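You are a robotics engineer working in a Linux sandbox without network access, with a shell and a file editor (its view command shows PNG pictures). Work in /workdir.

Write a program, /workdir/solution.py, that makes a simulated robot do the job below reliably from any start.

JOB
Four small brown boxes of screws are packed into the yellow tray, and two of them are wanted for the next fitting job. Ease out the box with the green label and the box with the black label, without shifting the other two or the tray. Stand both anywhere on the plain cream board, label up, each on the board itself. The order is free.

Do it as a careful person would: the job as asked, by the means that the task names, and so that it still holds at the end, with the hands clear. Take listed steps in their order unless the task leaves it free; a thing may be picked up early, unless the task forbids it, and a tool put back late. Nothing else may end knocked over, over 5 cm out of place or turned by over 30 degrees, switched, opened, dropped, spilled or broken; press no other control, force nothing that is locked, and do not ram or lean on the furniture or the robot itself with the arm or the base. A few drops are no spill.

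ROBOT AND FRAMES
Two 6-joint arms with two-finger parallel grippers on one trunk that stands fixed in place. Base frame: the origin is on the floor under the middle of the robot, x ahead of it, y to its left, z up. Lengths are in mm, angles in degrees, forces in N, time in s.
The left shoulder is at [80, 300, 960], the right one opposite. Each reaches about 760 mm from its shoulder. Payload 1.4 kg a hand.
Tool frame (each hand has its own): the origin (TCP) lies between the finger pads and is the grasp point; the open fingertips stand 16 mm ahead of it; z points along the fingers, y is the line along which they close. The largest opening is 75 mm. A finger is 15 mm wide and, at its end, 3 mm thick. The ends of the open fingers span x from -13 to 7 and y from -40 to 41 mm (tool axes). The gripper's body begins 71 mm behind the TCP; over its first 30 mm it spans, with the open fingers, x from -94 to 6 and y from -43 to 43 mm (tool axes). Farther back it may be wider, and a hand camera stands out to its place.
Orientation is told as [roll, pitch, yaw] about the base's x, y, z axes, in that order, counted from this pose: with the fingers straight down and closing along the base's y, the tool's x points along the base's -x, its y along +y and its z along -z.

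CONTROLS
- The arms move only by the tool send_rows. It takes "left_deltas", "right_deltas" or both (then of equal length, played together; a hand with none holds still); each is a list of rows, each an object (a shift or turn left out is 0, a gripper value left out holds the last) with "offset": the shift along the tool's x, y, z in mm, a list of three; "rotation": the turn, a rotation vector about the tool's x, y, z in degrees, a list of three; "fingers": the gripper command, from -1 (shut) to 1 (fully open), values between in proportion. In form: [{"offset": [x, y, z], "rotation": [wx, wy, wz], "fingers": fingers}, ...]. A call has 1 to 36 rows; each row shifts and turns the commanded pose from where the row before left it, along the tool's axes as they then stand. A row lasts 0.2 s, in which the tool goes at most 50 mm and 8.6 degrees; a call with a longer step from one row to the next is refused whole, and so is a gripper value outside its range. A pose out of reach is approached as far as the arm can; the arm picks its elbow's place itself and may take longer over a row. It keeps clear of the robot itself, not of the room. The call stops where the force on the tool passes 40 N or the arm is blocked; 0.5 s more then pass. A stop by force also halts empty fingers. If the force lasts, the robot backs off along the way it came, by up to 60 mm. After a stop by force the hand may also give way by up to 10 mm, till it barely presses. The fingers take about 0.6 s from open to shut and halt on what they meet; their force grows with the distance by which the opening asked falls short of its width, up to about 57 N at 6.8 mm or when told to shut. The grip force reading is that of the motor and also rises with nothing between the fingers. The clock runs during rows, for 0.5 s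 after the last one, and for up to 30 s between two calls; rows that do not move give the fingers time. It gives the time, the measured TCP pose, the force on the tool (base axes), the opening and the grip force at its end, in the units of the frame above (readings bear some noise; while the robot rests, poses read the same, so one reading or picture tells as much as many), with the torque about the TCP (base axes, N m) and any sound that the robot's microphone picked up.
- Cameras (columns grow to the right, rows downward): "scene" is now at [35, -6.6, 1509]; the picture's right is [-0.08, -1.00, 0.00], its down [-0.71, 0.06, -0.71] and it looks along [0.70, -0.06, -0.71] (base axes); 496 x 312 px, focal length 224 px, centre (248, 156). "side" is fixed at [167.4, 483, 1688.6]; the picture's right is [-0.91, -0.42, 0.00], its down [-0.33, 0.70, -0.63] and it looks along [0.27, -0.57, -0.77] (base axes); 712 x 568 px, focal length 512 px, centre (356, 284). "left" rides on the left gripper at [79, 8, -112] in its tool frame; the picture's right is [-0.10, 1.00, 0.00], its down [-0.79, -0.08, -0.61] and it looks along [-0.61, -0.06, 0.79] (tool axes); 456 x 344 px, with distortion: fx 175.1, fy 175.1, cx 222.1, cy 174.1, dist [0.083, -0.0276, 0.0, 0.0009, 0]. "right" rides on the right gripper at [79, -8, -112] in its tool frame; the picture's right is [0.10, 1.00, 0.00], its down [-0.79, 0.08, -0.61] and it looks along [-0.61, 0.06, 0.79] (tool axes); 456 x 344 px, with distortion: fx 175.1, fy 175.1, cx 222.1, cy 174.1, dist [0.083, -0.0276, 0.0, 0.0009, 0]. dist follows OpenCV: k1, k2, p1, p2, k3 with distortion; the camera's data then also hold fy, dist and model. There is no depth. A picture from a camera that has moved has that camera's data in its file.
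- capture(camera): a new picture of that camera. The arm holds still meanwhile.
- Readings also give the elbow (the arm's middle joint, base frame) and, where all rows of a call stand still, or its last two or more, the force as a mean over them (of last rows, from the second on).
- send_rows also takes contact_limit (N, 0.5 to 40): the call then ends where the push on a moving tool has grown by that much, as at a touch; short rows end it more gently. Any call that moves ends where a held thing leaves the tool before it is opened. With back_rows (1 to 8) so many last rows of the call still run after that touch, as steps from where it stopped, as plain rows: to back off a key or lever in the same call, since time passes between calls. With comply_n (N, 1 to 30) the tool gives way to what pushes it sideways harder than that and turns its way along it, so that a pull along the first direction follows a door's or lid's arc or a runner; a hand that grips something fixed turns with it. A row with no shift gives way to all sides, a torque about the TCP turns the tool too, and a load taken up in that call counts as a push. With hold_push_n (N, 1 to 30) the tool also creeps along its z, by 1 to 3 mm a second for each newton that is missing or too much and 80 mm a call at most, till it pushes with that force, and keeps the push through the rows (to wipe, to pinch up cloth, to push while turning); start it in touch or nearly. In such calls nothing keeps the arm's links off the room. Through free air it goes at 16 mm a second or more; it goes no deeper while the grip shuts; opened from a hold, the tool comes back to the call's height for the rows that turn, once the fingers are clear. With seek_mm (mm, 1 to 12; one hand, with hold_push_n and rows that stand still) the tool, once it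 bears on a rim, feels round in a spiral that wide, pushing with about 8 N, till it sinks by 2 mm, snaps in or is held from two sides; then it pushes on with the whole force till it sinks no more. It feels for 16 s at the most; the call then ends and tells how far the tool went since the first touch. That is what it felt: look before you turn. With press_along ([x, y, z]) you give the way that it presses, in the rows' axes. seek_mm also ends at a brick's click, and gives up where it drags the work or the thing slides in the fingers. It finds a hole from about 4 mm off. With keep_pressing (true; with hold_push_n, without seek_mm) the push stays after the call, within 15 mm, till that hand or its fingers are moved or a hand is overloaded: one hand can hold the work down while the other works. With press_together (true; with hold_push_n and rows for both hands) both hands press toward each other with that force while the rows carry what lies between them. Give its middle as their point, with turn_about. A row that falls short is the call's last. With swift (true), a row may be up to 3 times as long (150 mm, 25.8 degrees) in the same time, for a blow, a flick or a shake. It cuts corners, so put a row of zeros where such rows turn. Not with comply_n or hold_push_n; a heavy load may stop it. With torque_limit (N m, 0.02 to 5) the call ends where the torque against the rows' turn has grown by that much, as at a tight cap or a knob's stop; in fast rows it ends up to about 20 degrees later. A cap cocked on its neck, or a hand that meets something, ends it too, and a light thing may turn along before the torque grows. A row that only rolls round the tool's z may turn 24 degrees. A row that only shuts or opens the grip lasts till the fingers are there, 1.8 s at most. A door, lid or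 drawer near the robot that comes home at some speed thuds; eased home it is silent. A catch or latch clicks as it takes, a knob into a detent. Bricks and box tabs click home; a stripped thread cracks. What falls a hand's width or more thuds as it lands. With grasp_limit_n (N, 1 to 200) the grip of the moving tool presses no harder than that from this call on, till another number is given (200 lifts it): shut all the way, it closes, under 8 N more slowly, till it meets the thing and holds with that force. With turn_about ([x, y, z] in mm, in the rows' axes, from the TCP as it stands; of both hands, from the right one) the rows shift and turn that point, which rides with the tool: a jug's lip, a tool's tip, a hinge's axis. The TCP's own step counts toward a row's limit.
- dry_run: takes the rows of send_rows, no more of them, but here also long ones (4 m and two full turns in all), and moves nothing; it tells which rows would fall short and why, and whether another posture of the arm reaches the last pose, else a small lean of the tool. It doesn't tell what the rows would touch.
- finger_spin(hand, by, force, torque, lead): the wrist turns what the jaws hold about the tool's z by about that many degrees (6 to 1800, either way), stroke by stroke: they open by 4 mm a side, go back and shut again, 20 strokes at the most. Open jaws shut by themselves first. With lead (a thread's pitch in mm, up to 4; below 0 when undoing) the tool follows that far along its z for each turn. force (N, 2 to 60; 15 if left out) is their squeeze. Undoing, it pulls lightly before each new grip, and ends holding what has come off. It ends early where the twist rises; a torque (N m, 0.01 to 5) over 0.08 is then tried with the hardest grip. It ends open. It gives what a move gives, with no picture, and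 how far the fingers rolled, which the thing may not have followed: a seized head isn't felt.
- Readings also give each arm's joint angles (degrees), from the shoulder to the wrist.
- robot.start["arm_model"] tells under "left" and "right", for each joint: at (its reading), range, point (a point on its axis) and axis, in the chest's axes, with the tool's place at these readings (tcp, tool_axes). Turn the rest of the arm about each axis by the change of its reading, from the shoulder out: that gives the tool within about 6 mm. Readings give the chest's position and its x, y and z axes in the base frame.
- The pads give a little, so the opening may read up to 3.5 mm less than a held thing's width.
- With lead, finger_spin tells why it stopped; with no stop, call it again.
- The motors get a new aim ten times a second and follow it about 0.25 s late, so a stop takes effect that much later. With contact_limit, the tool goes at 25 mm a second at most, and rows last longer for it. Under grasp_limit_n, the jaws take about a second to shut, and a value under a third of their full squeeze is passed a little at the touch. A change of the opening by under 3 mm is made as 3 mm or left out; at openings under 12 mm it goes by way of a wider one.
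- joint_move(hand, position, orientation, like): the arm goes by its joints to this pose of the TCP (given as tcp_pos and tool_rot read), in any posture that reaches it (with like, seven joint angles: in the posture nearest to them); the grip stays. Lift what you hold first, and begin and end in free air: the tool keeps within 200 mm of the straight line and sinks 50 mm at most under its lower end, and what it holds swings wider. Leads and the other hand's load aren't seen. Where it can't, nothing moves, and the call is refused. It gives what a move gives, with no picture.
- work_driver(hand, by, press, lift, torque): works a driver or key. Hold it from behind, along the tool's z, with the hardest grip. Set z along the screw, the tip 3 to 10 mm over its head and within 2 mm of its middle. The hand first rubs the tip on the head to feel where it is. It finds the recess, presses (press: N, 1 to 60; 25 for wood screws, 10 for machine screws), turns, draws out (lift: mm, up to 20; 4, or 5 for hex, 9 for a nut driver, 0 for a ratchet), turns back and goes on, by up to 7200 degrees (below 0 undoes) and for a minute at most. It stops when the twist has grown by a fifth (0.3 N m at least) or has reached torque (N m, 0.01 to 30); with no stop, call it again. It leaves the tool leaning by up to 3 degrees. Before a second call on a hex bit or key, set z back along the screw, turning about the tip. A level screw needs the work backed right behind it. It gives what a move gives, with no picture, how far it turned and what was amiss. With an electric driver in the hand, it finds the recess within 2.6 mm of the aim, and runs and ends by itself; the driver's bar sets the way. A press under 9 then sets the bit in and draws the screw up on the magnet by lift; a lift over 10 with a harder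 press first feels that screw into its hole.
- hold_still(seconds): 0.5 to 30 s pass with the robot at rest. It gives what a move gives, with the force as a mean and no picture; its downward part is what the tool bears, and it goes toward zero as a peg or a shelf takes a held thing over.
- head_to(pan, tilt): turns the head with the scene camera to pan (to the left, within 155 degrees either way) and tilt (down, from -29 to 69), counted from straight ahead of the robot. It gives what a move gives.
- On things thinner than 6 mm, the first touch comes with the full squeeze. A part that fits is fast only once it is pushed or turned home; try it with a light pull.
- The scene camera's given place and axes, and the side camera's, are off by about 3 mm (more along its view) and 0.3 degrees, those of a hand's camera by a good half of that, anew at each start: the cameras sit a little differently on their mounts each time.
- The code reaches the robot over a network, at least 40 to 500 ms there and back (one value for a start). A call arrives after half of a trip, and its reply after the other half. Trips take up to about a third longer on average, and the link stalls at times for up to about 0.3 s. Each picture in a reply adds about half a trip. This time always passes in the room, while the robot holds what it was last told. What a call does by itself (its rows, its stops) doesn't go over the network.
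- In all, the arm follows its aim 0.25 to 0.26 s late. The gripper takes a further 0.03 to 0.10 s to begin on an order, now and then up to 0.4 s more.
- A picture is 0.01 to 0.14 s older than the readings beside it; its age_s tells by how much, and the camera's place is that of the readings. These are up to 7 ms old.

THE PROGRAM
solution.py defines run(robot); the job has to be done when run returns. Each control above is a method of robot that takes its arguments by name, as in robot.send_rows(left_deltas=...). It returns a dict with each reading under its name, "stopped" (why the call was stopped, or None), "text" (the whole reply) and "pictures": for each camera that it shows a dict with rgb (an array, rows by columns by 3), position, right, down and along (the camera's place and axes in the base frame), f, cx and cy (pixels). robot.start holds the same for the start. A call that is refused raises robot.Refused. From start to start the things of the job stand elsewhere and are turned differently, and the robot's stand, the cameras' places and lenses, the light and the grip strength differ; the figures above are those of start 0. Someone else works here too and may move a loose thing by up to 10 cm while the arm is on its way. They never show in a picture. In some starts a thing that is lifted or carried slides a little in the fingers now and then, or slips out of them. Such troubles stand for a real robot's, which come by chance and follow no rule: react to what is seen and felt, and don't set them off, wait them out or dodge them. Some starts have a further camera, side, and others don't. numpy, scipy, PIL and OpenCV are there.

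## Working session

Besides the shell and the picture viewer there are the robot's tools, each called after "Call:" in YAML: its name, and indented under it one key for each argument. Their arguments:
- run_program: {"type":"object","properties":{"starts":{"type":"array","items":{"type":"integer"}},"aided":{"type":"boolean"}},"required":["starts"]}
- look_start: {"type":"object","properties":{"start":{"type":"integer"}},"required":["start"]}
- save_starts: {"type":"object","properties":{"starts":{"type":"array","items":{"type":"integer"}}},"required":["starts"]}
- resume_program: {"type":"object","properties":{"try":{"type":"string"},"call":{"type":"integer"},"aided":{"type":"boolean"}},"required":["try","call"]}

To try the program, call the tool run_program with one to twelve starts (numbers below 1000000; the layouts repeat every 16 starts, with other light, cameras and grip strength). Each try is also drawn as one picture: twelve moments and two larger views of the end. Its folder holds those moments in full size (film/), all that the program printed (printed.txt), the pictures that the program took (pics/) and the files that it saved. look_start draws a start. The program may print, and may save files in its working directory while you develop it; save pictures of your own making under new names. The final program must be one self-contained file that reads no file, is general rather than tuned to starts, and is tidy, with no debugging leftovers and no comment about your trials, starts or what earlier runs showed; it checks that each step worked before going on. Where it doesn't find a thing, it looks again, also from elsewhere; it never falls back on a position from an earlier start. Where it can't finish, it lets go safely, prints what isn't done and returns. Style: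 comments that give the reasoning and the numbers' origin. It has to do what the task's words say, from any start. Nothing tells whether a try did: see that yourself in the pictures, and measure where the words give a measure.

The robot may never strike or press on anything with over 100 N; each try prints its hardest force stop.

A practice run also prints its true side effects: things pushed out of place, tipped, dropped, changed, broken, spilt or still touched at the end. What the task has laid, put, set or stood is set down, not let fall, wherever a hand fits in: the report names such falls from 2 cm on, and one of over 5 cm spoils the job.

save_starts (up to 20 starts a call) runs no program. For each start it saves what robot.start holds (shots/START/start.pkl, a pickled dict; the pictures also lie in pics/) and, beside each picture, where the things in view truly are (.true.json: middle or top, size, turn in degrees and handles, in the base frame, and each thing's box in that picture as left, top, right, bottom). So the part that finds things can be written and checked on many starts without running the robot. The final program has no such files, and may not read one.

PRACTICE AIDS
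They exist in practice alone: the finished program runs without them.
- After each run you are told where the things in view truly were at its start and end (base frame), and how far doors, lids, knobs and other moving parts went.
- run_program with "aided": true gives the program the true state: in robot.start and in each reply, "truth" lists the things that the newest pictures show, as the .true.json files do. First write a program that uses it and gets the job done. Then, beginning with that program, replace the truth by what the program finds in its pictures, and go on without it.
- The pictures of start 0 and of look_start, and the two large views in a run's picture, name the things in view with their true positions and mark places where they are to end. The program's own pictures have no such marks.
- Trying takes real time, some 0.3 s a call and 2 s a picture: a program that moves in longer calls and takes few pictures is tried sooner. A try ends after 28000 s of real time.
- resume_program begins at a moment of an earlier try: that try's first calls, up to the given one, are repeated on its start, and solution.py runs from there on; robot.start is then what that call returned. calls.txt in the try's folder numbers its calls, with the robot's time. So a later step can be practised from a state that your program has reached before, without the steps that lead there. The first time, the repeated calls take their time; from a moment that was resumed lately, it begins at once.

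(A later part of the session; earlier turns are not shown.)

```bash
cd /workdir/dev; cat job.py
```

```text
# ---------------------------------------------------------------------------
# The job
# ---------------------------------------------------------------------------
GRIP_FORCE = 25.0  # holds the heavier box (6 N) safely; the full 57 N would crush a carton
HEADROOM = 25.0    # under a carried box: the arm may sag by 10 mm, and the box slide as far
# Ways to reach the board, from roomy to tight: the fingers' forward lean (each 5 degrees add
# 20 mm of reach, but bring the camera lower), the stretch that the arm keeps in reserve, and
# a box's distance from the board's edge and from the next box.
PLANS = ((38, 30, 20, 30), (42, 25, 16, 26), (46, 20, 14, 24), (50, 16, 12, 22), (54, 12, 10, 22),
         (57, 5, 8, 20))
TIGHT = 7.0        # the least gap for a fingertip: its 3 mm, and 2 mm of doubt either side
GOOD_MATCH = 0.7   # in the right pose three quarters or more of the edges in view are found
ROUNDS = 18        # two boxes and a last look take three; the rest are for setbacks
HAND_SLACK = [6, 6, 6, 1.7, 1.7, 1.7]  # how far the hand's error changes with posture, mm and degrees


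class Job:
    def __init__(self, robot):
        self.robot = robot
        self.hands = [Hand(robot, side) for side in ("left", "right")]
        self.hand = self.hands[1]
        self.things = {}   # what stands on the bench, by name
        self.held = None   # the box in the hand, with its pose in the tool's frame
        self.home = None   # where that box was taken from
        self.home_error = None  # the hand's error as it was measured there
        self.fallen = {}   # about where a box fell, till it has been stood on the board
        self.tries = dict.fromkeys(WANTED, 0)

    # ----- Looking -----

    def boxes(self, but=None):
        return [t for t in self.things.values() if t.name in LABEL_RGB and t.name != but]

    def support(self, place):
        """The tray or the board, whichever lies under this place; None on the bare bench."""
        return next((t for t in self.things.values() if t.name in FLOORS and t.inset(place.p) > 0), None)

    def group(self, place):
        """The names of what lies under this place and of all that stands on it too."""
        support = self.support(place)
        return [name for name, t in self.things.items() if not support or support.inset(t.pose.p) > 0]

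    def carried(self):
        return self.held.at(self.hand.pose @ self.held.pose)

    def on_board(self, name):
        return ({name, "board"} <= set(self.things)
                and self.things["board"].inset(self.things[name].outline()).min() > 0)

    def left_to_do(self):
        return [name for name in WANTED if name in self.fallen or not self.on_board(name)]

    def picture(self, camera):
        return View(self.robot.capture(camera=camera)["pictures"][camera])

    def vantages(self):
        """Pictures of the bench, from one place after another."""
        for pan, tilt in ((-3, 50), (-22, 44), (18, 56)):
            self.robot.head_to(pan=pan, tilt=tilt)
            yield self.picture("scene")
        if "side" in self.robot.start["pictures"]:
            yield self.picture("side")
        for self.hand in self.hands:
            # A lean of 15 degrees keeps the wrist off its stop at this height.
            self.hand.move(hand_pose([380, self.hand.arm.base[1] / 2, BENCH + 150], 0, 15), opening=0)
            view = self.hand.view()
            if self.things:
                self.look(list(self.things), view, far=True)
            self.park(self.hand)
            yield view

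    def survey(self):
        """Find the things afresh, and look on till all six are seen."""
        # What a fallen box hides, or makes hard to know, is kept as it was last seen.
        kept, self.things = self.things if self.fallen else {}, {}
        for view in self.vantages():
            self.things = {**kept, **recognise(view, self.things)}
            if {*self.things, *self.fallen} == {*FLOORS, *LABEL_RGB}:
                break

    def register(self, view, name):
        """Bring the hand's pose roughly in line with the labels that its camera shows."""
        hand, box = self.hand, self.things[name]
        lids = find_lids(view, box.pose.out(UP * BOX[2] / 2), 130)
        if name in lids and abs(wrap(lids[name].yaw - box.pose.yaw)) > 90:
            # From afar a label's two ends can be mixed up; from here they cannot.
            self.things[name] = box.at(box.pose.end_for_end())
        # A label at the rim of the searched area may match in a wrong way, and is left out.
        seen = [n for n in lids if n in self.things
                and abs(wrap(lids[n].yaw - self.things[n].pose.yaw)) < 20
                and np.linalg.norm(self.things[n].pose.p - box.pose.p) < 110]
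        if name not in seen:
            raise Setback(f"the hand's camera does not show the {name} label where it was seen")
        ends = np.array([(-30, 0, 0), (30, 0, 0)])
        points = np.vstack([self.things[n].pose.out(ends + UP * BOX[2] / 2) for n in seen])
        pixels = np.vstack([view.pixels(lids[n].out(ends)) for n in seen])

        def misses(step):
            expected = view.pixels(points, hand.pose.nudged(step) @ hand.mount)
            return np.r_[(expected - pixels).ravel() / 3, step / HAND_SLACK / 1.6]

        result = least_squares(misses, np.zeros(6), loss="soft_l1")
        print("  register", seen, result.x, np.abs(result.fun).max().round(1))  # DEV
        if np.abs(misses(result.x)).max() > 3.5:
            raise Setback("the boxes are no longer where they were seen")
        hand.place_at(hand.pose.nudged(result.x))

    def look(self, names, view=None, far=False):
        """Measure in the hand's camera how the hand, the held box and these things truly stand.

        After a `far` move the hand's error has changed, and edges are sought farther afield.
        Gives for each of the things how much of its edges matched and how much is in view.
        """
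        hand = self.hand
        view = view or hand.view()
        view.camera = hand.pose @ hand.mount
        if self.held:
            # The pads keep a box square to them, but it can slide between them.
            slacks = [FIXED, [3, 0.5, 7, 0.3, 1, 0.3]]
            _, (box,), tally = fit(view, hand.pose, [self.carried()], slacks, [12, 8, 6, 4, 3, 2], tries=5)
            self.held = box.at(Pose(hand.pose.into(box.pose.p), self.held.pose.R))
            dev_show("held", view, view.camera, [box], tally, hand)  # DEV
            print("  held", self.held.pose.p, rotvec(self.held.pose.R))  # DEV
            cv2.fillConvexPoly(view.free, silhouette(view, box), 0)
        # First the hand alone, then the things as well, by as much as they may be off (mm).
        for spans, tries, loose in [([8, 6, 4, 3], 1, 0.7), ([22, 16, 12, 8, 6, 4, 3], 16, 2)][far:]:
            things = [self.things[name] for name in names]
            pose, _, _ = fit(view, hand.pose, things, [HAND_SLACK] + [FIXED] * len(things), spans, tries)
            slacks = [HAND_SLACK] + [loose_by(loose, 0.7 * loose)] * len(things)
            pose, things, tally = fit(view, pose, things, slacks, [5, 4, 3, 2, 2] if loose > 1 else [3, 2, 2])
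            dev_show("far" if loose > 1 else "look", view, pose @ hand.mount, things, tally, hand)  # DEV
            if share(tally.sum(0)) > GOOD_MATCH:
                break
        hand.place_at(pose)
        view.camera = pose @ hand.mount
        self.things.update(zip(names, things))
        return dict(zip(names, tally))

    # ----- Planning -----

    def spot(self, box, grip, plan):
        """Where to stand the box so that the other wanted one has room too, or None.

        `grip` is the hand's pose in the box's frame.
        """
        _, reserve, edge, gap = plan
        board, arm = self.things["board"], self.hand.arm
        spots = []
        for u, v, swing in itertools.product(range(-48, 49, 4), range(-132, 133, 4), (0, -15, 15)):
            p = board.pose.out([u, v, board.half[2] + box.half[2]])
            there = box.at(level(p, arm.heading(p) + swing - grip.yaw))
            hand = there.pose.shifted(UP * HEADROOM) @ grip
            if arm.reserve(hand) > reserve and board.inset(there.outline()).min() > edge:
                # The camera trails low, 140 mm behind the fingers, and needs its own room.
                camera = level(hand.p, hand.yaw).out(CORNERS * (60, 20, 0) - (100, 0, 0))
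                # So does the hand beside a box that is to be tipped up.
                room = there.pose.out(CORNERS * (box.half + (0, 28 * abs(box.lid), 0)) - (0, 28 * box.lid, 0))
                spots.append((arm.reserve(hand) - abs(swing) / 5, there.pose, room, camera))
        for other in self.boxes(but=box.name):
            spots = [s for s in spots if clearance(np.array(s[2:]), other.outline()).min() > gap]
        spots.sort(key=lambda s: -s[0])
        if box.lid or set(self.left_to_do()) <= {box.name}:
            return spots[0][1] if spots else None
        # The first box goes beyond the second's place, so that nothing is carried over it.
        shapes = np.array([s[2:] for s in spots])
        way = np.array([np.linalg.norm(s[1].p - self.home.p) for s in spots])
        for i in range(1, len(spots)):
            first, second = np.where(way[i] > way[:i], [[i] * i, range(i)], [range(i), [i] * i])
            free = clearance(shapes[first, :1], shapes[second]).min(1) > gap + 6
            if free.any():
                return spots[first[free.argmax()]][1]
        return None

    def outward(self, pose):
        """The pose, with its x pointing away from the arm."""
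        return pose if abs(wrap(pose.yaw - self.hand.arm.heading(pose.p))) < 90 else pose.end_for_end()

    def slot(self, name):
        """The middle of a box's top, and the gaps left and right of it."""
        box = self.things[name]
        top = self.outward(box.pose @ level(UP * box.half[2], 0))
        # A leaning finger passes the top's edge between 35 mm before its middle and 10 mm beyond.
        sides = top.out([[(u, side * box.half[1], 0) for u in (-35, -12, 10)] for side in (1, -1)])
        gaps = [-other.inset(sides).max(1) for other in self.boxes(but=name) if other.top > box.pose.p[2]]
        return top, np.min(gaps + [(30, 30)], axis=0)

    def grip_pose(self, name, tilt, above=None):
        """The hand's pose for gripping a box, or so far `above` its top, and its opening.

        The fingers are wedges. Their tips enter in the middle of the gaps; then they keep close
        to the box, rather than to its neighbours, and go as deep as the gaps let them.
        """
        top, gaps = self.slot(name)
        play = np.clip((gaps - 4) / 2, 1, 5)
        if above is None:
            play = np.minimum(play, 1.5)
            along = np.interp(-np.clip(gaps.min() - 4.5, 5, 9), -WEDGE[1], WEDGE[0])
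            above = along * np.cos(np.radians(tilt)) + 6 * np.sin(np.radians(tilt))
        # The pads bear 4 mm ahead of the TCP, and so over the box's middle.
        pose = top @ hand_pose([-4, (play[0] - play[1]) / 2, above], 0, tilt)
        return pose, 2 * self.things[name].half[1] + play.sum()

    # ----- Moving -----

    def park(self, hand):
        """Raise the hand and swing it outward, out of the head camera's view of the work."""
        outward = np.sign(hand.arm.base[1])
        rest = hand_pose(hand.arm.base + (190, outward * 170, 80), outward * 35, 15)
        if np.linalg.norm(rest.p - hand.pose.p) > 30:
            hand.move(hand.pose.shifted(UP * max(0, BENCH + 120 - hand.pose.p[2])), rest, opening=0)
        if hand.adrift:
            hand.anchor()

    def hover(self, top):
        """A picture from above and behind a box's top, whence it shows past the shut fingers."""
        hand = self.hand
        vantage = self.outward(top) @ hand_pose([-59, 0, 80], 0, 27)
        back = turn(UP * vantage.yaw) @ (-1, 0, 0)
        hand.move(vantage.shifted(back * max(0, 25 - hand.arm.reserve(vantage))), opening=0)
        view = hand.view()
        if not hand.calibrated:
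            hand.calibrate(view)
        return view

    def seek(self, name):
        """Find a box that has fallen. It may lie aslant, on its side or on another box."""
        seen = self.things.pop(name, None)
        for along, across in ((0, 0), (-50, 40), (50, -40)):
            place = self.fallen[name]
            near = level([*place.out([along, across, 0])[:2], BENCH + BOARD[2] + BOX[2]], place.yaw)
            view = self.hover(near)
            self.look(list(self.things), view, far=True)
            box = find_fallen(view, name, near, self.things, seen)
            if box:
                self.things[name], self.fallen[name] = box, box.pose
                return
        raise Setback(f"the {name} box is not found where it fell")

    def approach(self, name):
        """Bring the nearer hand over a box and find the box anew; gives the lean to grip it with."""
        place = self.fallen.get(name) or self.things[name].pose
        self.hand = min(self.hands, key=lambda h: np.linalg.norm(h.arm.base - place.p))
        if name in self.fallen:
            self.seek(name)
        else:
            view = self.hover(self.slot(name)[0])
            self.register(view, name)
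            self.check(name, view, far=True)
        print("  gaps", self.slot(name)[1])  # DEV
        box = self.things[name]
        self.home = box.pose
        for plan in PLANS:
            tilt, reserve = plan[:2]
            over, _ = self.grip_pose(name, tilt, 80)
            if self.hand.arm.reserve(over) > reserve and self.spot(box, hand_pose(UP * BOX[2] / 2, 0, tilt), plan):
                print("  plan", name, plan)  # DEV
                return tilt
        raise Setback(f"the {name} box and a free place on the board are not both within reach")

    def check(self, name, view=None, far=False):
        """Look at a box and what is round it, and make sure that it is still there."""
        if share(self.look(self.group(self.things[name].pose), view, far)[name]) < 0.55:
            raise Setback(f"the {name} box is no longer where it was seen")

    def ease_aside(self, name, tilt):
        """Drag a box away from a neighbour that leaves no room for a finger, by its top."""
        hand = self.hand
        top, gaps = self.slot(name)
        # The fingers go some 7 mm before the box follows: the joints have play, and the tips give.
        side, way = np.sign(gaps[0] - gaps[1]), min(abs(gaps[0] - gaps[1]) / 2, 10) + 7
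        # The shut fingers, 17 mm lower than the TCP, bear near the tight edge: it does not tip so.
        touch = top @ hand_pose([-4, -18 * side, 17], 0, tilt)
        hand.engaged = True
        hand.move(touch.shifted(UP * 18), speed=120)
        self.check(name, far=True)
        hand.move(touch.shifted(UP * 3), speed=40)
        hand.move(touch, speed=30, load=-7)
        start, across = hand.pose, side * top.R[:, 1]
        for lead in range(14, 50, 4):  # the soft arm lags by up to 25 mm behind such a pull
            hand.move(start.shifted(across * lead), speed=30)
            print("  drag", lead, difference(hand.pose, start), round(hand.weigh(), 1))  # DEV
            if (hand.pose.p - start.p) @ across > way:
                break
        hand.move(hand.pose, speed=30, load=0)

    def grip(self, name, tilt):
        """Grip a box between its neighbours, checking the hand's place at each step down."""
        hand = self.hand
        # The fingertips are 16 mm lower than the TCP: clear of the lid, at it, in the gaps, home.
        heights, stage, opening, landings = (36, 23, 8, None), 0, 0, 0
        hand.engaged = True
        for step in range(14):
            goal, wanted = self.grip_pose(name, tilt, heights[stage])
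            if abs(wanted - opening) > 3:  # the least change that the gripper makes
                opening = wanted
            hand.move(goal, opening=opening, speed=50 if step else 120)
            self.check(name, far=not step)
            goal, _ = self.grip_pose(name, tilt, heights[stage])
            miss = (hand.pose.p - goal.p) @ self.things[name].pose.R
            print("  miss", heights[stage], miss, rotvec(hand.pose.R @ goal.R.T), round(opening, 1))  # DEV
            if stage > 1 and miss[2] > 7:
                # A finger has landed on a lid: up again, rather than drag it, and once only.
                stage, landings = 1, landings + 1
            elif (np.abs(miss) < ((8, 5, 6), (5, 1.5, 4), (5, 2, 4), (5, 3, 2.5))[stage]).all():
                stage += 1
            if stage == len(heights) or landings > 1:
                break
        if stage < len(heights):
            raise Setback(f"the fingers do not get round the {name} box")

        hand.set_opening(0, grasp_limit_n=GRIP_FORCE)
        # The opening also tells a box's width from its height, and so which way up it is.
        if not (hand.holds_box and -4 < hand.gap - 2 * self.things[name].half[1] < 1.5):
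            raise Setback(f"the fingers did not shut on the {name} box as they should")
        self.check(name)
        box = self.things.pop(name)
        self.held = box.at(hand.pose.inverse() @ box.pose)
        self.home, self.home_error = box.pose, hand.error
        print("  held", self.held.pose.p, rotvec(self.held.pose.R))  # DEV

    def lift(self):
        """Take up the box's weight bit by bit, so that it does not jump, and draw it straight up."""
        hand = self.hand
        start = hand.pose
        for load in np.arange(2.5, 11, 1.5):
            hand.move(start.shifted(UP * 4), speed=30, load=load)
            print("  lift miss", difference(hand.pose, start), "load", load, round(hand.weigh(), 1))  # DEV
            if hand.pose.p[2] > start.p[2] + 5:
                break
        else:
            raise Setback(f"the {self.held.name} box does not come up")
        hand.load = hand.weigh()
        hand.move(start.shifted(UP * (self.passing_height(self.held.at(self.home)) - self.home.p[2])), speed=50)
        hand.load = hand.weigh()
        print("  lift miss", difference(hand.pose, start), "load", round(hand.load, 1))  # DEV
        self.look(self.group(self.home))

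    def passing_height(self, box):
        """How high the box's middle has to be here to clear what lies under it or close by."""
        tops = [t.top for t in self.things.values() if clearance(box.outline(), t.outline()) < 20]
        return max([BENCH] + tops) + HEADROOM + box.half[2]

    def carry(self, goal):
        """Take the held box to above `goal`, level and just clear of whatever lies on the way."""
        start = self.carried().pose
        path = [between(level(start.p, start.yaw), goal, share) for share in np.linspace(0, 1, 25)]
        places = np.array([pose.p for pose in path])
        heights = np.array([self.passing_height(self.held.at(pose)) for pose in path])
        # It climbs and sinks on ramps, which the soft arm can follow.
        apart = np.linalg.norm(places[:, None, :2] - places[:, :2], axis=2)
        places[:, 2] = (heights - 0.7 * apart).max(1)
        grip = self.held.pose.inverse()
        self.hand.move(*[Pose(p, pose.R) @ grip for p, pose in zip(places, path)], speed=110)

    def set_down(self, spot):
        """Bring the held box to `spot`, stand it there and let go."""
        there, support = self.held.at(spot), self.support(spot)
        # It may be off by what keeps it on its support and leaves a finger's room beside it.
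        room = [clearance(there.outline(), other.outline()) - 11 for other in self.boxes()]
        room += [support.inset(there.outline()).min() - 3] if support else []
        tolerance = max(4, min([12] + room))
        self.carry(spot)
        for attempt in range(7):
            if share(sum(self.look(self.group(spot), far=not attempt).values())) < GOOD_MATCH:
                raise Setback("the place for the box is no longer where it was seen")
            box = self.carried()
            aside = np.linalg.norm((box.outline() - there.outline())[:, :2], axis=1).max()
            low = box.foot < there.foot + 8
            print("  box miss", difference(box.pose, spot), "aside", aside.round(1), "tol", round(tolerance, 1), "weigh", round(self.hand.weigh(), 1))  # DEV
            if low and aside < tolerance:
                return self.release()
            if not low and abs(self.hand.weigh() - self.hand.load) > 2.5:  # more than friction explains
                self.hand.load = self.hand.weigh()
            # Down only from nearly above the spot, and never sideways along the support.
            down = not low and aside < tolerance + 4
            height = spot.p[2] - 2 if down else self.passing_height(there)
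            self.shift(Pose([*spot.p[:2], height], spot.R) @ self.held.pose.inverse())
        raise Setback("the box does not get to its place")

    def shift(self, pose, load=None):
        """A short move with a box. Under a load the robot may take its lag for a block and stop."""
        try:
            self.hand.move(pose, speed=45, load=load)
        except Setback:
            if not self.hand.holds_box:
                raise

    def release(self):
        """Lower the box till something bears it and a newton more, and only then open."""
        hand = self.hand
        start = hand.pose
        for depth in range(2, 100, 6):
            self.shift(start.shifted(UP * -depth), load=-1.5)
            print("  borne", round(hand.weigh(), 1), difference(hand.pose, start))  # DEV
            if hand.weigh() < 0 or start.p[2] - hand.pose.p[2] < depth - 8:
                break
        self.shift(hand.pose, load=0)
        # In the row's 14 mm gaps a finger has only 2 mm to spare.
        crowded = any(clearance(self.carried().outline(), other.outline()) < 17 for other in self.boxes())
        hand.set_opening(BOX[1] + (4 if crowded else 8))
        self.held = None

    def tip_up(self, spot):
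        """Roll a box that lay on its side past its balance, and let it down from its edge.

        A quarter turn would bring a finger under it. The balance lies at 43 degrees; at 56
        its middle is 10 mm higher than when flat, and the lower finger clears the board by as much.
        """
        self.fallen[self.held.name] = spot
        self.carry(spot)
        self.set_down(spot.rolled(56 * self.held.lid).shifted(UP * 10))

    # ----- The whole -----

    def clear(self):
        """Open an empty hand, draw it up and back out of any gap, and park both."""
        hand = self.hand
        if self.held:
            self.fallen[self.held.name] = self.carried().pose
        self.held, hand.load = None, 0.0
        if hand.engaged:
            if BOX[1] / 2 < hand.gap < BOX[1] + 2:
                hand.set_opening(BOX[1] + 4)
            # Out along the jaws' faces, which are not upright round a box that leans.
            back = turn(UP * hand.pose.yaw) @ (-1, 0, 0)
            out = hand.pose.shifted(30 * np.cross(hand.pose.R[:, 1], back) + 15 * back)
            hand.move(out, out.shifted(UP * 40 + 65 * back), speed=90)
            hand.engaged = False
        for each in self.hands:
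            each.error = IDENTITY
            self.park(each)

    def free_spot(self):
        grip = self.held.pose.inverse()
        spot = next(filter(None, (self.spot(self.held, grip, plan) for plan in PLANS)), None)
        if not spot:
            raise Setback("no free place on the board is within reach")
        print("  spot", spot.p, round(spot.yaw), "reserve", round(self.hand.arm.reserve(spot @ grip)))  # DEV
        return spot

    def put_back(self):
        """Stand a box that is still in the hand where it came from."""
        if self.held and self.hand.holds_box:
            self.hand.error = self.home_error
            self.set_down(self.home)

    def step(self):
        """Begin with empty hands and a fresh look, and take the next box to the board.

        Gives False when none is left.
        """
        self.put_back()
        self.clear()
        self.survey()
        if not self.left_to_do():
            return False
        # A fallen box comes first, as it may lie in the other's way. One that keeps failing waits.
        name = min(self.left_to_do(), key=lambda n: (n not in self.fallen, self.tries[n] // 4))
        self.tries[name] += 1
        missing = {*FLOORS, name} - {*self.things, *self.fallen}
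        if missing:
            raise Setback("not found: " + ", ".join(sorted(missing)))
        tilt = self.approach(name)
        gaps = self.slot(name)[1]
        if gaps.min() < TIGHT < gaps.mean() - 1:
            self.ease_aside(name, tilt)
            return True
        self.grip(name, tilt)
        self.lift()
        if self.held.lid:
            self.tip_up(self.free_spot())
        else:
            self.set_down(self.free_spot())
            self.fallen.pop(name, None)
        return True

    def wind_up(self):
        """Put a box that is still in the hand back, or else down where it is, and draw back."""
        self.attempt(self.put_back)
        if self.held and self.hand.holds_box:
            self.attempt(self.release)
        self.attempt(self.clear)
        self.attempt(self.survey)

    def attempt(self, action):
        """What the action returns, or None if it meets with a setback."""
        try:
            return action()
        except (Setback, self.robot.Refused) as why:
            print("Setback:", why)
            return None


def run(robot):
    job = Job(robot)
    for _ in range(ROUNDS):
        if job.attempt(job.step) is False:
            break
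    else:
        job.wind_up()
    undone = job.left_to_do()
    for name in undone:
        print(f"Not done: the box with the {name} label was not seen standing on the board.")
    if not undone:
        print("Done: both boxes stand on the board.")
```

```bash
cd /workdir/dev; cat vision.py
```

```text
import copy
import itertools

import cv2
import numpy as np
from scipy.ndimage import gaussian_filter1d
from scipy.optimize import least_squares
from scipy.spatial.transform import Rotation

# ---------------------------------------------------------------------------
# The things of the job (mm; colours as sRGB under the workshop's light)
# ---------------------------------------------------------------------------
WANTED = ("green", "black")              # the lighter one first: it has the longer way
BENCH = 900.0                            # height of the bench top
BOX = np.array([85.0, 60.0, 55.0])       # length, width, height
BOARD = np.array([170.0, 340.0, 18.0])
TRAY = np.array([200.0, 340.0, 35.0])
TRAY_WALL = 3.0                          # thickness of the tray's floor and walls
FLOORS = {"tray": TRAY_WALL, "board": BOARD[2]}  # how far over the bench a box stands on them
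LABEL = (27.5, 17.0)                     # half sides of the label, centred on the lid
STRIPE = (1.7, 9.8)                      # its yellow stripe, across from the middle
SIDE_LABEL = 1.22                        # the long side at +y bears the same label, this much larger
LABEL_RGB = {"green": (35, 112, 55), "black": (34, 32, 28),
             "purple": (88, 56, 108), "blue": (38, 76, 132)}
CARD_RGB, STRIPE_RGB, PRINT_RGB = (146, 108, 68), (190, 168, 58), (215, 208, 195)
BOARD_RGB, BENCH_RGB, TRAY_RGB = (200, 180, 146), (126, 100, 68), (135, 100, 24)

WORKPLACE = np.array([520.0, 0.0, BENCH])  # middle of the part of the bench that the arms reach

UP = np.array([0.0, 0.0, 1.0])
FIXED = [0] * 6
CORNERS = np.array([(1, 1, 0), (-1, 1, 0), (-1, -1, 0), (1, -1, 0)])


def turn(rotvec):
    """Rotation matrix of a rotation vector in degrees."""
    return Rotation.from_rotvec(rotvec, degrees=True).as_matrix()


def rotvec(matrix):
    return Rotation.from_matrix(matrix).as_rotvec(degrees=True)


def frame(axes):
    """The rotation with these axes. They come rounded, which would add up from look to look."""
    return turn(rotvec(np.transpose(axes)))


def wrap(angle, period=360.0):
    return (angle + period / 2) % period - period / 2


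class Pose:
    """A place and three axes (the columns of R) in the base frame."""

    def __init__(self, p, R):
        self.p, self.R = np.array(p, float), np.array(R, float)

    def __matmul__(self, other):
        return Pose(self.out(other.p), self.R @ other.R)

    def inverse(self):
        return Pose(-self.R.T @ self.p, self.R.T)

    def out(self, local):
        return np.asarray(local) @ self.R.T + self.p

    def into(self, points):
        return (np.asarray(points) - self.p) @ self.R

    def shifted(self, by):
        return Pose(self.p + by, self.R)

    def nudged(self, step):
        """Shifted by step[:3] and turned by step[3:], along and about its own axes."""
        return self @ Pose(step[:3], turn(step[3:]))

    def rolled(self, angle):
        return self.nudged([0, 0, 0, angle, 0, 0])

    def end_for_end(self):
        return self.nudged([0, 0, 0, 0, 0, 180])

    @property
    def yaw(self):
        """Heading of the y axis, which is level for a box and for the jaws alike."""
        return np.degrees(np.arctan2(-self.R[0, 1], self.R[1, 1]))


IDENTITY = Pose(np.zeros(3), np.eye(3))


def level(p, yaw):
    return Pose(p, turn(UP * yaw))


class Thing:
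    """A block of known size, with the straight edges that a picture shows of it.

    Its z axis is the one nearest to upright. For a box on its side, `lid` is the sign of
    the y at which the lid then lies.
    """

    def __init__(self, name, size, pose, lid=0):
        self.name, self.half, self.pose, self.lid = name, size[[0, 2, 1] if lid else ...] / 2, pose, lid
        # The cartons' edges are rounded, and show half a millimetre inside the block.
        half = self.half - (0.5 if name in LABEL_RGB else 0.0)
        corners = np.array(list(itertools.product((-1, 1), repeat=3))) * half
        edges = [(a, b) for a, b in itertools.combinations(corners, 2) if (a != b).sum() == 1]
        self.solids = [(np.zeros(3), half)]
        if name in LABEL_RGB and lid <= 0:
            u, v, *stripe = np.array(LABEL + STRIPE) * (SIDE_LABEL if lid else 1)
            z = self.half[2]
            edges += [((-u, y, z), (u, y, z)) for y in (-v, v, *stripe)]
            edges += [((x, -v, z), (x, v, z)) for x in (-u, u)]
        elif name == "tray":
            self.solids = []
            for axis, sign in itertools.product((0, 1), (-1, 1)):
                middle, wall = np.zeros(3), half.copy()
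                middle[axis], wall[axis] = sign * (half[axis] - TRAY_WALL / 2), TRAY_WALL / 2
                self.solids.append((middle, wall))
        # Each edge is cut in pieces of about 14 mm, the corners left out.
        pieces, printed = [], []
        for number, (a, b) in enumerate(np.array(edges)):
            count = int(np.clip(np.linalg.norm(b - a) / 14, 1, 10))
            cuts = a + np.linspace(0.06, 0.94, count + 1)[:, None] * (b - a)
            pieces += list(zip(cuts[:-1], cuts[1:]))
            printed += [number >= 12] * count
        self.pieces, self.printed = np.array(pieces), np.array(printed)

    @property
    def top(self):
        return self.pose.p[2] + self.half[2]

    @property
    def foot(self):
        return self.pose.p[2] - self.half[2]

    def at(self, pose):
        other = copy.copy(self)
        other.pose = pose
        return other

    def outline(self):
        """The four corners as seen from above."""
        return self.pose.out(CORNERS * self.half)

    def inset(self, points):
        """How far each point lies inside the outline (below 0: outside)."""
        return (self.half[:2] - np.abs(self.pose.into(points)[..., :2])).min(-1)

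    def hides(self, eye, points):
        """Whether this thing stands between the eye and each point (slab test)."""
        start = self.pose.into(eye)
        ray = self.pose.into(points) - start
        ray[np.abs(ray) < 1e-9] = 1e-9
        hidden = np.zeros(len(points), bool)
        for middle, half in self.solids:
            # 0.6 mm smaller, so that an edge is not hidden by its own faces.
            a, b = (middle - half + 0.6 - start) / ray, (middle + half - 0.6 - start) / ray
            enter, leave = np.minimum(a, b).max(1), np.maximum(a, b).min(1)
            hidden |= (enter < leave) & (enter < 1) & (leave > 0)
        return hidden


def clearance(a, b):
    """The gap between two outlines, or stacks of them (below 0: they overlap)."""
    a, b = np.broadcast_arrays(a[..., :2], b[..., :2])
    sides = np.concatenate([np.diff(c[..., :3, :], axis=-2) for c in (a, b)], -2)
    axes = (sides / np.linalg.norm(sides, axis=-1, keepdims=True)).swapaxes(-1, -2)
    a, b = a @ axes, b @ axes
    return np.maximum(a.min(-2) - b.max(-2), b.min(-2) - a.max(-2)).max(-1)


# ---------------------------------------------------------------------------
# Seeing
# ---------------------------------------------------------------------------
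class View:
    """One picture with its camera."""

    def __init__(self, picture):
        self.rgb = np.asarray(picture["rgb"], np.float32)
        self.camera = Pose(picture["position"], frame([picture[k] for k in ("right", "down", "along")]))
        self.focal = np.array([picture["f"], picture.get("fy", picture["f"])])
        self.centre = np.array([picture["cx"], picture["cy"]]) - 0.5  # to array indices
        self.dist = picture.get("dist", np.zeros(5))
        self.root = np.sqrt(self.rgb)  # evens out the contrast of bright and shaded edges
        self.mount = IDENTITY  # the camera in the frame of what carries it
        self.free = np.ones(self.rgb.shape[:2], np.float32)  # 0.5: the hand, 0: a held box

    @property
    def carrier(self):
        return self.camera @ self.mount.inverse()

    def pixels(self, points, camera=None):
        local = (camera or self.camera).into(points)
        depth = np.maximum(local[..., 2], 1e-3)
        # Far outside the picture the lens formula would fold back into it.
        x, y = (np.clip(local[..., i] / depth, -1.8, 1.8) for i in (0, 1))
        k1, k2, p1, p2, k3 = self.dist
        r2 = x * x + y * y
        near = np.minimum(r2, 3.0)
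        radial = 1 + near * (k1 + near * (k2 + near * k3))
        bent = np.stack([x * radial + 2 * p1 * x * y + p2 * (r2 + 2 * x * x),
                         y * radial + 2 * p2 * x * y + p1 * (r2 + 2 * y * y)], -1)
        return np.where(local[..., 2:] > 1, bent * self.focal + self.centre, -1e3)

    def read(self, image, pixels):
        flat = pixels.reshape(len(pixels), -1, 2).astype(np.float32)
        values = cv2.remap(image, flat, None, cv2.INTER_LINEAR, borderValue=0)
        return values.reshape(pixels.shape[:-1] + image.shape[2:])


def silhouette(view, box):
    corners = np.vstack([box.outline() + s * box.half[2] * box.pose.R[:, 2] for s in (-1, 1)])
    return cv2.convexHull(view.pixels(corners).round().astype(np.int32))


def mask_hand(view, tool, gap):
    """Blank out the fingers and the gripper's body in a hand camera's picture."""
    h, rows, columns = gap / 2, *view.free.shape
    finger = np.array([(9, h - 1, 20), (9, h + 4, 20), (-13, h - 1, 16), (9, h + 27, -45),
                       (9, h + 27, -72), (9, h - 1, -72), (-62, h - 1, -60)])
    body = np.array([(9, -70, -58), (9, 70, -58), (-94, -70, -58), (-94, 70, -58)])
    shapes = [view.pixels(tool.out(part)) for part in (finger, finger * (1, -1, 1), body)]
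    shapes[2] = np.vstack([shapes[2], (0, rows), (columns, rows)])
    for shape in shapes:
        cv2.fillConvexPoly(view.free, cv2.convexHull(shape.round().astype(np.int32)), 0.5)


def tone(rgb):
    """Brightness and two colour differences, on a log scale.

    There exposure and colour cast are mere offsets, which a correlation ignores.
    """
    r, g, b = np.moveaxis(np.log(rgb + 20), -1, 0)
    return np.stack([(r + g + b) / 6, r - g, 0.7 * (g - b)], -1).astype(np.float32)


def yellowness(rgb):
    """1 on the tray (green over blue about 3 to 1), 0 on wood and card (1.5) and on orange."""
    r, g, b = np.moveaxis(rgb + 10, -1, 0)
    return (np.clip((g / b - 1.8) / 0.6, 0, 1) * (r < 1.8 * g))[..., None].astype(np.float32)


def paint(half, cell, patches):
    """A pattern as seen from above (rows along x), from patches of (x0, x1, y0, y1, rgb)."""
    shape = [2 * int(h / cell) + 1 for h in half]
    x, y = np.meshgrid(*[(np.arange(5 * n) - (5 * n - 1) / 2) * cell / 5 for n in shape],
                       indexing="ij")
    image = np.zeros(x.shape + (3,), np.float32)
    for x0, x1, y0, y1, rgb in patches:
        image[(x >= x0) & (x <= x1) & (y >= y0) & (y <= y1)] = rgb
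    image = cv2.GaussianBlur(image, (0, 0), 3.5, sigmaY=6)  # as soft as the pictures will be
    return cv2.resize(image, shape[::-1], interpolation=cv2.INTER_AREA)


def lid_pattern(colour, cell):
    (u, v), ink = LABEL, np.array(LABEL_RGB[colour])
    lettered = 0.6 * ink + 0.4 * np.array(PRINT_RGB)
    return paint((37, 26), cell, [(-99, 99, -99, 99, CARD_RGB), (-u, u, -v, v, ink),
                                  (-u, u, *STRIPE, STRIPE_RGB), (-24, 24, -13, -2, lettered),
                                  (-24, 5, 11, 16, lettered)])


def slab_pattern(size, rgb, cell):
    """A plain rectangle with 25 mm of bench all round it."""
    x, y = size[:2] / 2
    return paint((x + 25, y + 25), cell, [(-999, 999, -999, 999, BENCH_RGB), (-x, x, -y, y, rgb)])


def search(view, patterns, feature, cell, middle, radius, yaws):
    """Slide patterns over the level plane through `middle`, at each of the yaws.

    Gives the matches as (correlation, name, pose), the best first, and of several
    at one place only the best.
    """
    patterns = {name: feature(pattern) for name, pattern in patterns.items()}
    rows, columns = next(iter(patterns.values())).shape[:2]
    count = int(radius / cell) + max(rows, columns) // 2
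    steps = np.arange(-count, count + 1) * cell
    grid = np.stack([*np.meshgrid(steps, steps, indexing="ij"), np.zeros((len(steps),) * 2)], -1)
    cell_px = cell * view.focal[0] / np.linalg.norm(middle - view.camera.p)
    image = cv2.GaussianBlur(view.rgb, (0, 0), max(0.3, 0.3 * cell_px))
    inner = np.s_[rows // 2:-(rows // 2), columns // 2:-(columns // 2)]
    matches = []
    for yaw in yaws:
        points = level(middle, yaw).out(grid)
        pixels = view.pixels(points)
        flat, seen = view.read(image, pixels), view.read(view.free, pixels) > 0.99
        if not seen.any():
            return []
        flat[~seen] = flat[seen].mean(0)
        flat = feature(cv2.GaussianBlur(flat, (3, 7), 0.5, sigmaY=1.1))
        enough = cv2.blur(seen.astype(np.float32), (columns, rows))[inner] > 0.75
        for name, pattern in patterns.items():
            # A correlation counts only where the contrast is a third of the pattern's or more.
            contrast = cv2.matchTemplate(flat, pattern, cv2.TM_CCOEFF) / (
                pattern.var((0, 1)).sum() * rows * columns)
            score = cv2.matchTemplate(flat, pattern, cv2.TM_CCOEFF_NORMED)
            score *= enough & (contrast > 0.33)
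            peaks = (score > 0.4) & (score == cv2.dilate(score, np.ones((9, 9), np.uint8)))
            matches += [(float(s), name, level(p, yaw))
                        for s, p in zip(score[peaks], points[inner][peaks])]
    kept = []
    for match in sorted(matches, key=lambda m: -m[0]):
        if all(np.linalg.norm(match[2].p - k[2].p) > min(rows, columns) * cell for k in kept):
            kept.append(match)
    return kept


def edge_marks(view, camera, things, span):
    """Look across each visible piece of edge, `span` pixels either way, for the real edge.

    Gives, for each thing: the pieces' middles in its own frame, the pixels where the edge
    was found, the directions across it, the pieces' weights and how clear the edge was (0..1).
    """
    across = np.arange(-span - 1.5, span + 1.6, 0.5)
    marks = []
    for thing in things:
        a, b = thing.pieces[:, :1], thing.pieces[:, 1:]
        local = a + np.linspace(0.1, 0.9, 5)[:, None] * (b - a)
        points = thing.pose.out(local)
        pixels = view.pixels(points, camera)
        along = pixels[:, -1] - pixels[:, 0]
        length = np.linalg.norm(along, axis=1) + 1e-9
        normal = along[:, ::-1] * (1, -1) / length[:, None]
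        probes = pixels[:, :, None] + across[:, None] * normal[:, None, None]
        # The hand lies at tool x under 10 and cannot hide what is on the camera's side of that.
        in_front = view.mount.out(camera.into(points[:, 2]))[:, 0] > 10
        free = view.read(view.free, probes).min((1, 2))
        good = (length > 1.5) & (free > np.where(in_front, 0.49, 0.99))
        # A label's lines are 7 mm apart; seen at a slant they run together and match anything.
        sideways = np.cross(UP, (b - a)[:, 0] / np.linalg.norm(b - a, axis=2))
        apart = view.pixels(thing.pose.out(local[:, 2] + 7 * sideways), camera) - pixels[:, 2]
        good &= ~thing.printed | (np.abs((apart * normal).sum(1)) > 0.8 + 0.4 * span)
        for other in things if good.any() else ():
            good &= ~other.hides(camera.p, points.reshape(-1, 3)).reshape(-1, 5).any(1)
        profile = view.read(view.root, probes).mean(1)
        slope = np.linalg.norm(gaussian_filter1d(profile, 1.2, axis=1, order=1), axis=2) * 2
        peak = (slope >= np.roll(slope, 1, 1)) & (slope > np.roll(slope, -1, 1))
        # A clear edge near the expected place beats a stronger one farther off.
        merit = peak * (np.abs(across) <= span) * np.minimum(slope, 1.0)
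        merit = merit * np.exp(-0.5 * (across / (0.6 * span)) ** 2)
        row, at = np.arange(len(merit)), np.clip(merit.argmax(1), 1, len(across) - 2)
        before, top, after = slope[row, at - 1], slope[row, at], slope[row, at + 1]
        bend = np.minimum(before - 2 * top + after, -1e-6)
        offset = across[at] + 0.5 * np.clip(0.5 * (before - after) / bend, -1, 1)
        # The grain alone makes slopes of up to about 0.15.
        clear = np.clip((top - 0.15) / 0.5, 0, 1) * (merit.max(1) > 0)
        found = pixels[:, 2] + offset[:, None] * normal
        weight = np.clip(length / 12, 0.5, 2.5)
        marks.append([part[good] for part in (local[:, 2], found, normal, weight, clear)])
    return marks


def loose_by(shift, twist):
    """The slack of a thing that stands flat: it can only shift (mm) and twist (degrees)."""
    return [shift, shift, 0, 0, 0, twist]


def fit(view, carrier, things, slacks, spans, tries=1):
    """Adjust the camera's carrier and the things till their edges lie on the picture's.

    `slacks` has the expected error of the carrier and of each thing, as six numbers (mm along
    and degrees about its own axes); 0 holds that number fixed. Further tries begin from
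    scattered poses, since an edge that is far off locks on to its neighbour. Gives the carrier's
    pose, the things, and for each thing how much of its edges matched and how much is in view.
    """
    slack = np.array(slacks, float)
    loose = slack > 0

    def placed(values):
        steps = np.zeros_like(slack)
        steps[loose] = values * slack[loose]
        return (carrier.nudged(steps[0]) @ view.mount,
                [t.at(t.pose.nudged(step)) if step.any() else t for t, step in zip(things, steps[1:])])

    def misses(values, marks):
        camera, moved = placed(values)
        return [((view.pixels(t.pose.out(local), camera) - found) * normal).sum(1)
                for t, (local, found, normal, _, _) in zip(moved, marks)]

    def settle(values):
        for span in spans:
            marks = edge_marks(view, *placed(values), span)
            trust = np.concatenate([weight * clear for *_, weight, clear in marks])
            miss = np.concatenate(misses(values, marks))
            unit = np.eye(len(values))
            rates = np.transpose([(np.concatenate(misses(values + 0.01 * row, marks)) - miss) / 0.01
                                  for row in unit])
            change = np.zeros(len(values))
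            for _ in range(6):  # reweighting lets wrongly matched pieces drop out
                weight = trust / ((0.25 * span) ** 2 + (miss + rates @ change) ** 2)
                change = -np.linalg.solve((rates.T * weight) @ rates + unit,
                                          rates.T @ (weight * miss) + values)
            values = values + change
        marks = edge_marks(view, *placed(values), 3)
        tally = np.array([(weight[(np.abs(miss) < 1.2) & (clear > 0.1)].sum(), weight.sum())
                          for miss, (*_, weight, clear) in zip(misses(values, marks), marks)])
        return worth(tally.sum(0)) - 0.5 * values @ values, values, tally

    guesses = np.random.default_rng(0).normal(size=(tries, loose.sum()))
    guesses[0] = 0
    _, values, tally = max(map(settle, guesses), key=lambda result: result[0])
    camera, moved = placed(values)
    return camera @ view.mount.inverse(), moved, tally


def worth(tally):
    """How much speaks for a pose: the edges that matched, less half of those that did not."""
    return tally[0] - 0.5 * (tally[1] - tally[0])


def share(tally):
    """The part of a thing's edges in view that matched; a few pieces prove nothing."""
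    return tally[0] / max(tally[1], 8)


def find_lids(view, middle, radius):
    """The lids round `middle`, as if at its height, by the colour of their labels."""
    patterns = {colour: lid_pattern(colour, 3) for colour in LABEL_RGB}
    lids = {}
    for score, name, pose in search(view, patterns, tone, 3, middle, radius, range(-180, 180, 12)):
        if score > 0.55:  # a label gives 0.65 or more, the workshop's clutter under 0.5
            lids.setdefault(name, pose)
    return lids


def find_slab(view, boxes, name):
    """The tray or the board, or None if it is not in plain view."""
    if name == "tray":
        # Its walls are yellow too, and lengthen it along the line of sight.
        sight = WORKPLACE - view.camera.p
        size, rgb, feature, least = TRAY, TRAY_RGB, yellowness, 0.5
        extent = TRAY + TRAY[2] * np.abs(sight / sight[2])
    else:
        size, rgb, feature, least, extent = BOARD, BOARD_RGB, tone, 0.78, BOARD
    # With the boxes painted over in its own colour, it is a plain rectangle wherever they stand.
    plain = copy.copy(view)
    plain.rgb = view.rgb.copy()
    for box in boxes:
        cv2.fillConvexPoly(plain.rgb, silhouette(view, box), rgb)
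    matches = search(plain, {name: slab_pattern(extent, rgb, 8)}, feature, 8,
                     WORKPLACE + BOARD[2] * UP, 450, range(-90, 90, 5))
    # In plain view it correlates by 0.75 or more, the machines' pale tables by 0.6 at most.
    if not matches or matches[0][0] < 0.7:
        return None
    pose = matches[0][2]
    slab = Thing(name, size, level([*pose.p[:2], BENCH + size[2] / 2], pose.yaw))
    slacks = [FIXED, loose_by(6, 3)] + [FIXED] * len(boxes)
    _, things, tally = fit(view, view.carrier, [slab] + boxes, slacks, [4, 3, 3, 2, 2], tries=8)
    print("  slab", name, round(matches[0][0], 2), round(share(tally[0]), 2), things[0].pose.p, pose.p)  # DEV
    # Nearly all of the board's edges show; of the tray's thin walls, a third may not.
    return things[0] if share(tally[0]) > least else None


def recognise(view, known):
    """The tray, the board and the boxes in a picture from afar, beyond those `known` already."""
    # The lids are sought halfway between their heights in the tray and on the board.
    lids = find_lids(view, WORKPLACE + UP * (BOX[2] + np.mean(list(FLOORS.values()))), 420)
    boxes = [Thing(name, BOX, lid.shifted(-UP * BOX[2] / 2)) for name, lid in lids.items()]
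    slabs = list(filter(None, (known.get(name) or find_slab(view, boxes, name) for name in FLOORS)))
    # Each box then slides along its line of sight till it stands on what lies under it.
    # That this is the bare bench can be told only with both the tray and the board found.
    standing = []
    for box in boxes:
        floors = [FLOORS[slab.name] for slab in slabs if slab.inset(box.pose.p) > 0]
        if floors or len(slabs) == len(FLOORS):
            ray = lids[box.name].p - view.camera.p
            rise = BENCH + max(floors, default=0) - box.foot
            standing.append(box.at(box.pose.shifted(ray * rise / ray[2])))
    things = slabs + standing
    if standing:
        slacks = [FIXED] * (1 + len(slabs)) + [loose_by(3, 6)] * len(standing)
        _, things, tally = fit(view, view.carrier, things, slacks, [5, 4, 3, 2, 2])
        dev_show("survey", view, view.camera, things, tally)  # DEV
    return {**{t.name: t for t in things}, **known}


def resting_poses(box, known):
    """The ways in which a box may have come to rest, as far round its place as it can roll."""
    tray = known["tray"]
    # It keeps its heading, or takes that of the edge over which it tips.
    yaws = box.pose.yaw + np.array([0, wrap(tray.pose.yaw - box.pose.yaw, 180)])
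    for along, across, yaw in itertools.product(range(-36, 37, 18), range(-108, 109, 12), yaws):
        p = box.pose.out([along, across, 0])
        floor = max([BENCH + TRAY_WALL] + [t.top for t in known.values() if t is not tray and t.inset(p) > 0])
        yield level([*p[:2], floor + box.half[2]], yaw), False
        if abs(tray.inset(p)) < 45:
            # Aslant from the rim down to the board, or up to a box: the middle's height, and the roll.
            for (height, roll), sign in itertools.product(((46, 25), (66, 30)), (1, -1)):
                yield level([*p[:2], BENCH + height], yaw).rolled(sign * roll), True


def find_fallen(view, name, near, known, seen):
    """A box that fell about `near`, however it lies among the `known` things, or None.

    No label need show, so its edges are tried in all its resting poses, and where it was `seen`.
    """
    guesses = [(seen, False)] if seen else []
    for lid in (0, 1, -1):
        box = Thing(name, BOX, near, lid)
        guesses += [(box.at(pose), aslant) for pose, aslant in resting_poses(box, known)]

    def possible(box, aslant):
        # One that overlaps another box only borrows that one's edges. Aslant is 11 to 45 degrees.
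        apart = [np.abs(t.pose.into(box.pose.p) / BOX).max() for t in known.values() if t.name in LABEL_RGB]
        return min(apart, default=1) > 0.85 and (not aslant or 0.7 < box.pose.R[2, 2] < 0.98)

    def best_fits(guesses, around, spans):
        fits = []
        for box, aslant in guesses:
            if possible(box, aslant):
                slacks = [FIXED, [12, 8, 6, 10, 3, 10] if aslant else loose_by(12, 10)] + [FIXED] * len(around)
                _, things, tally = fit(view, view.carrier, [box] + around, slacks, spans)
                fits.append((tally[0], things[0], aslant))
        return sorted(fits, key=lambda f: -worth(f[0]))

    # The box alone is quick to fit; then the best are judged with what may hide parts of them.
    fits = best_fits(guesses, [], [14, 11, 8, 5, 3, 2])[:80]
    fits = best_fits([f[1:] for f in fits], list(known.values()), [3, 2, 2])
    dev_fits(fits)  # DEV
    # The true pose matches nine tenths of its edges; a wrong one seldom over four fifths.
    return fits[0][1] if fits and share(fits[0][0]) > 0.8 else None
```

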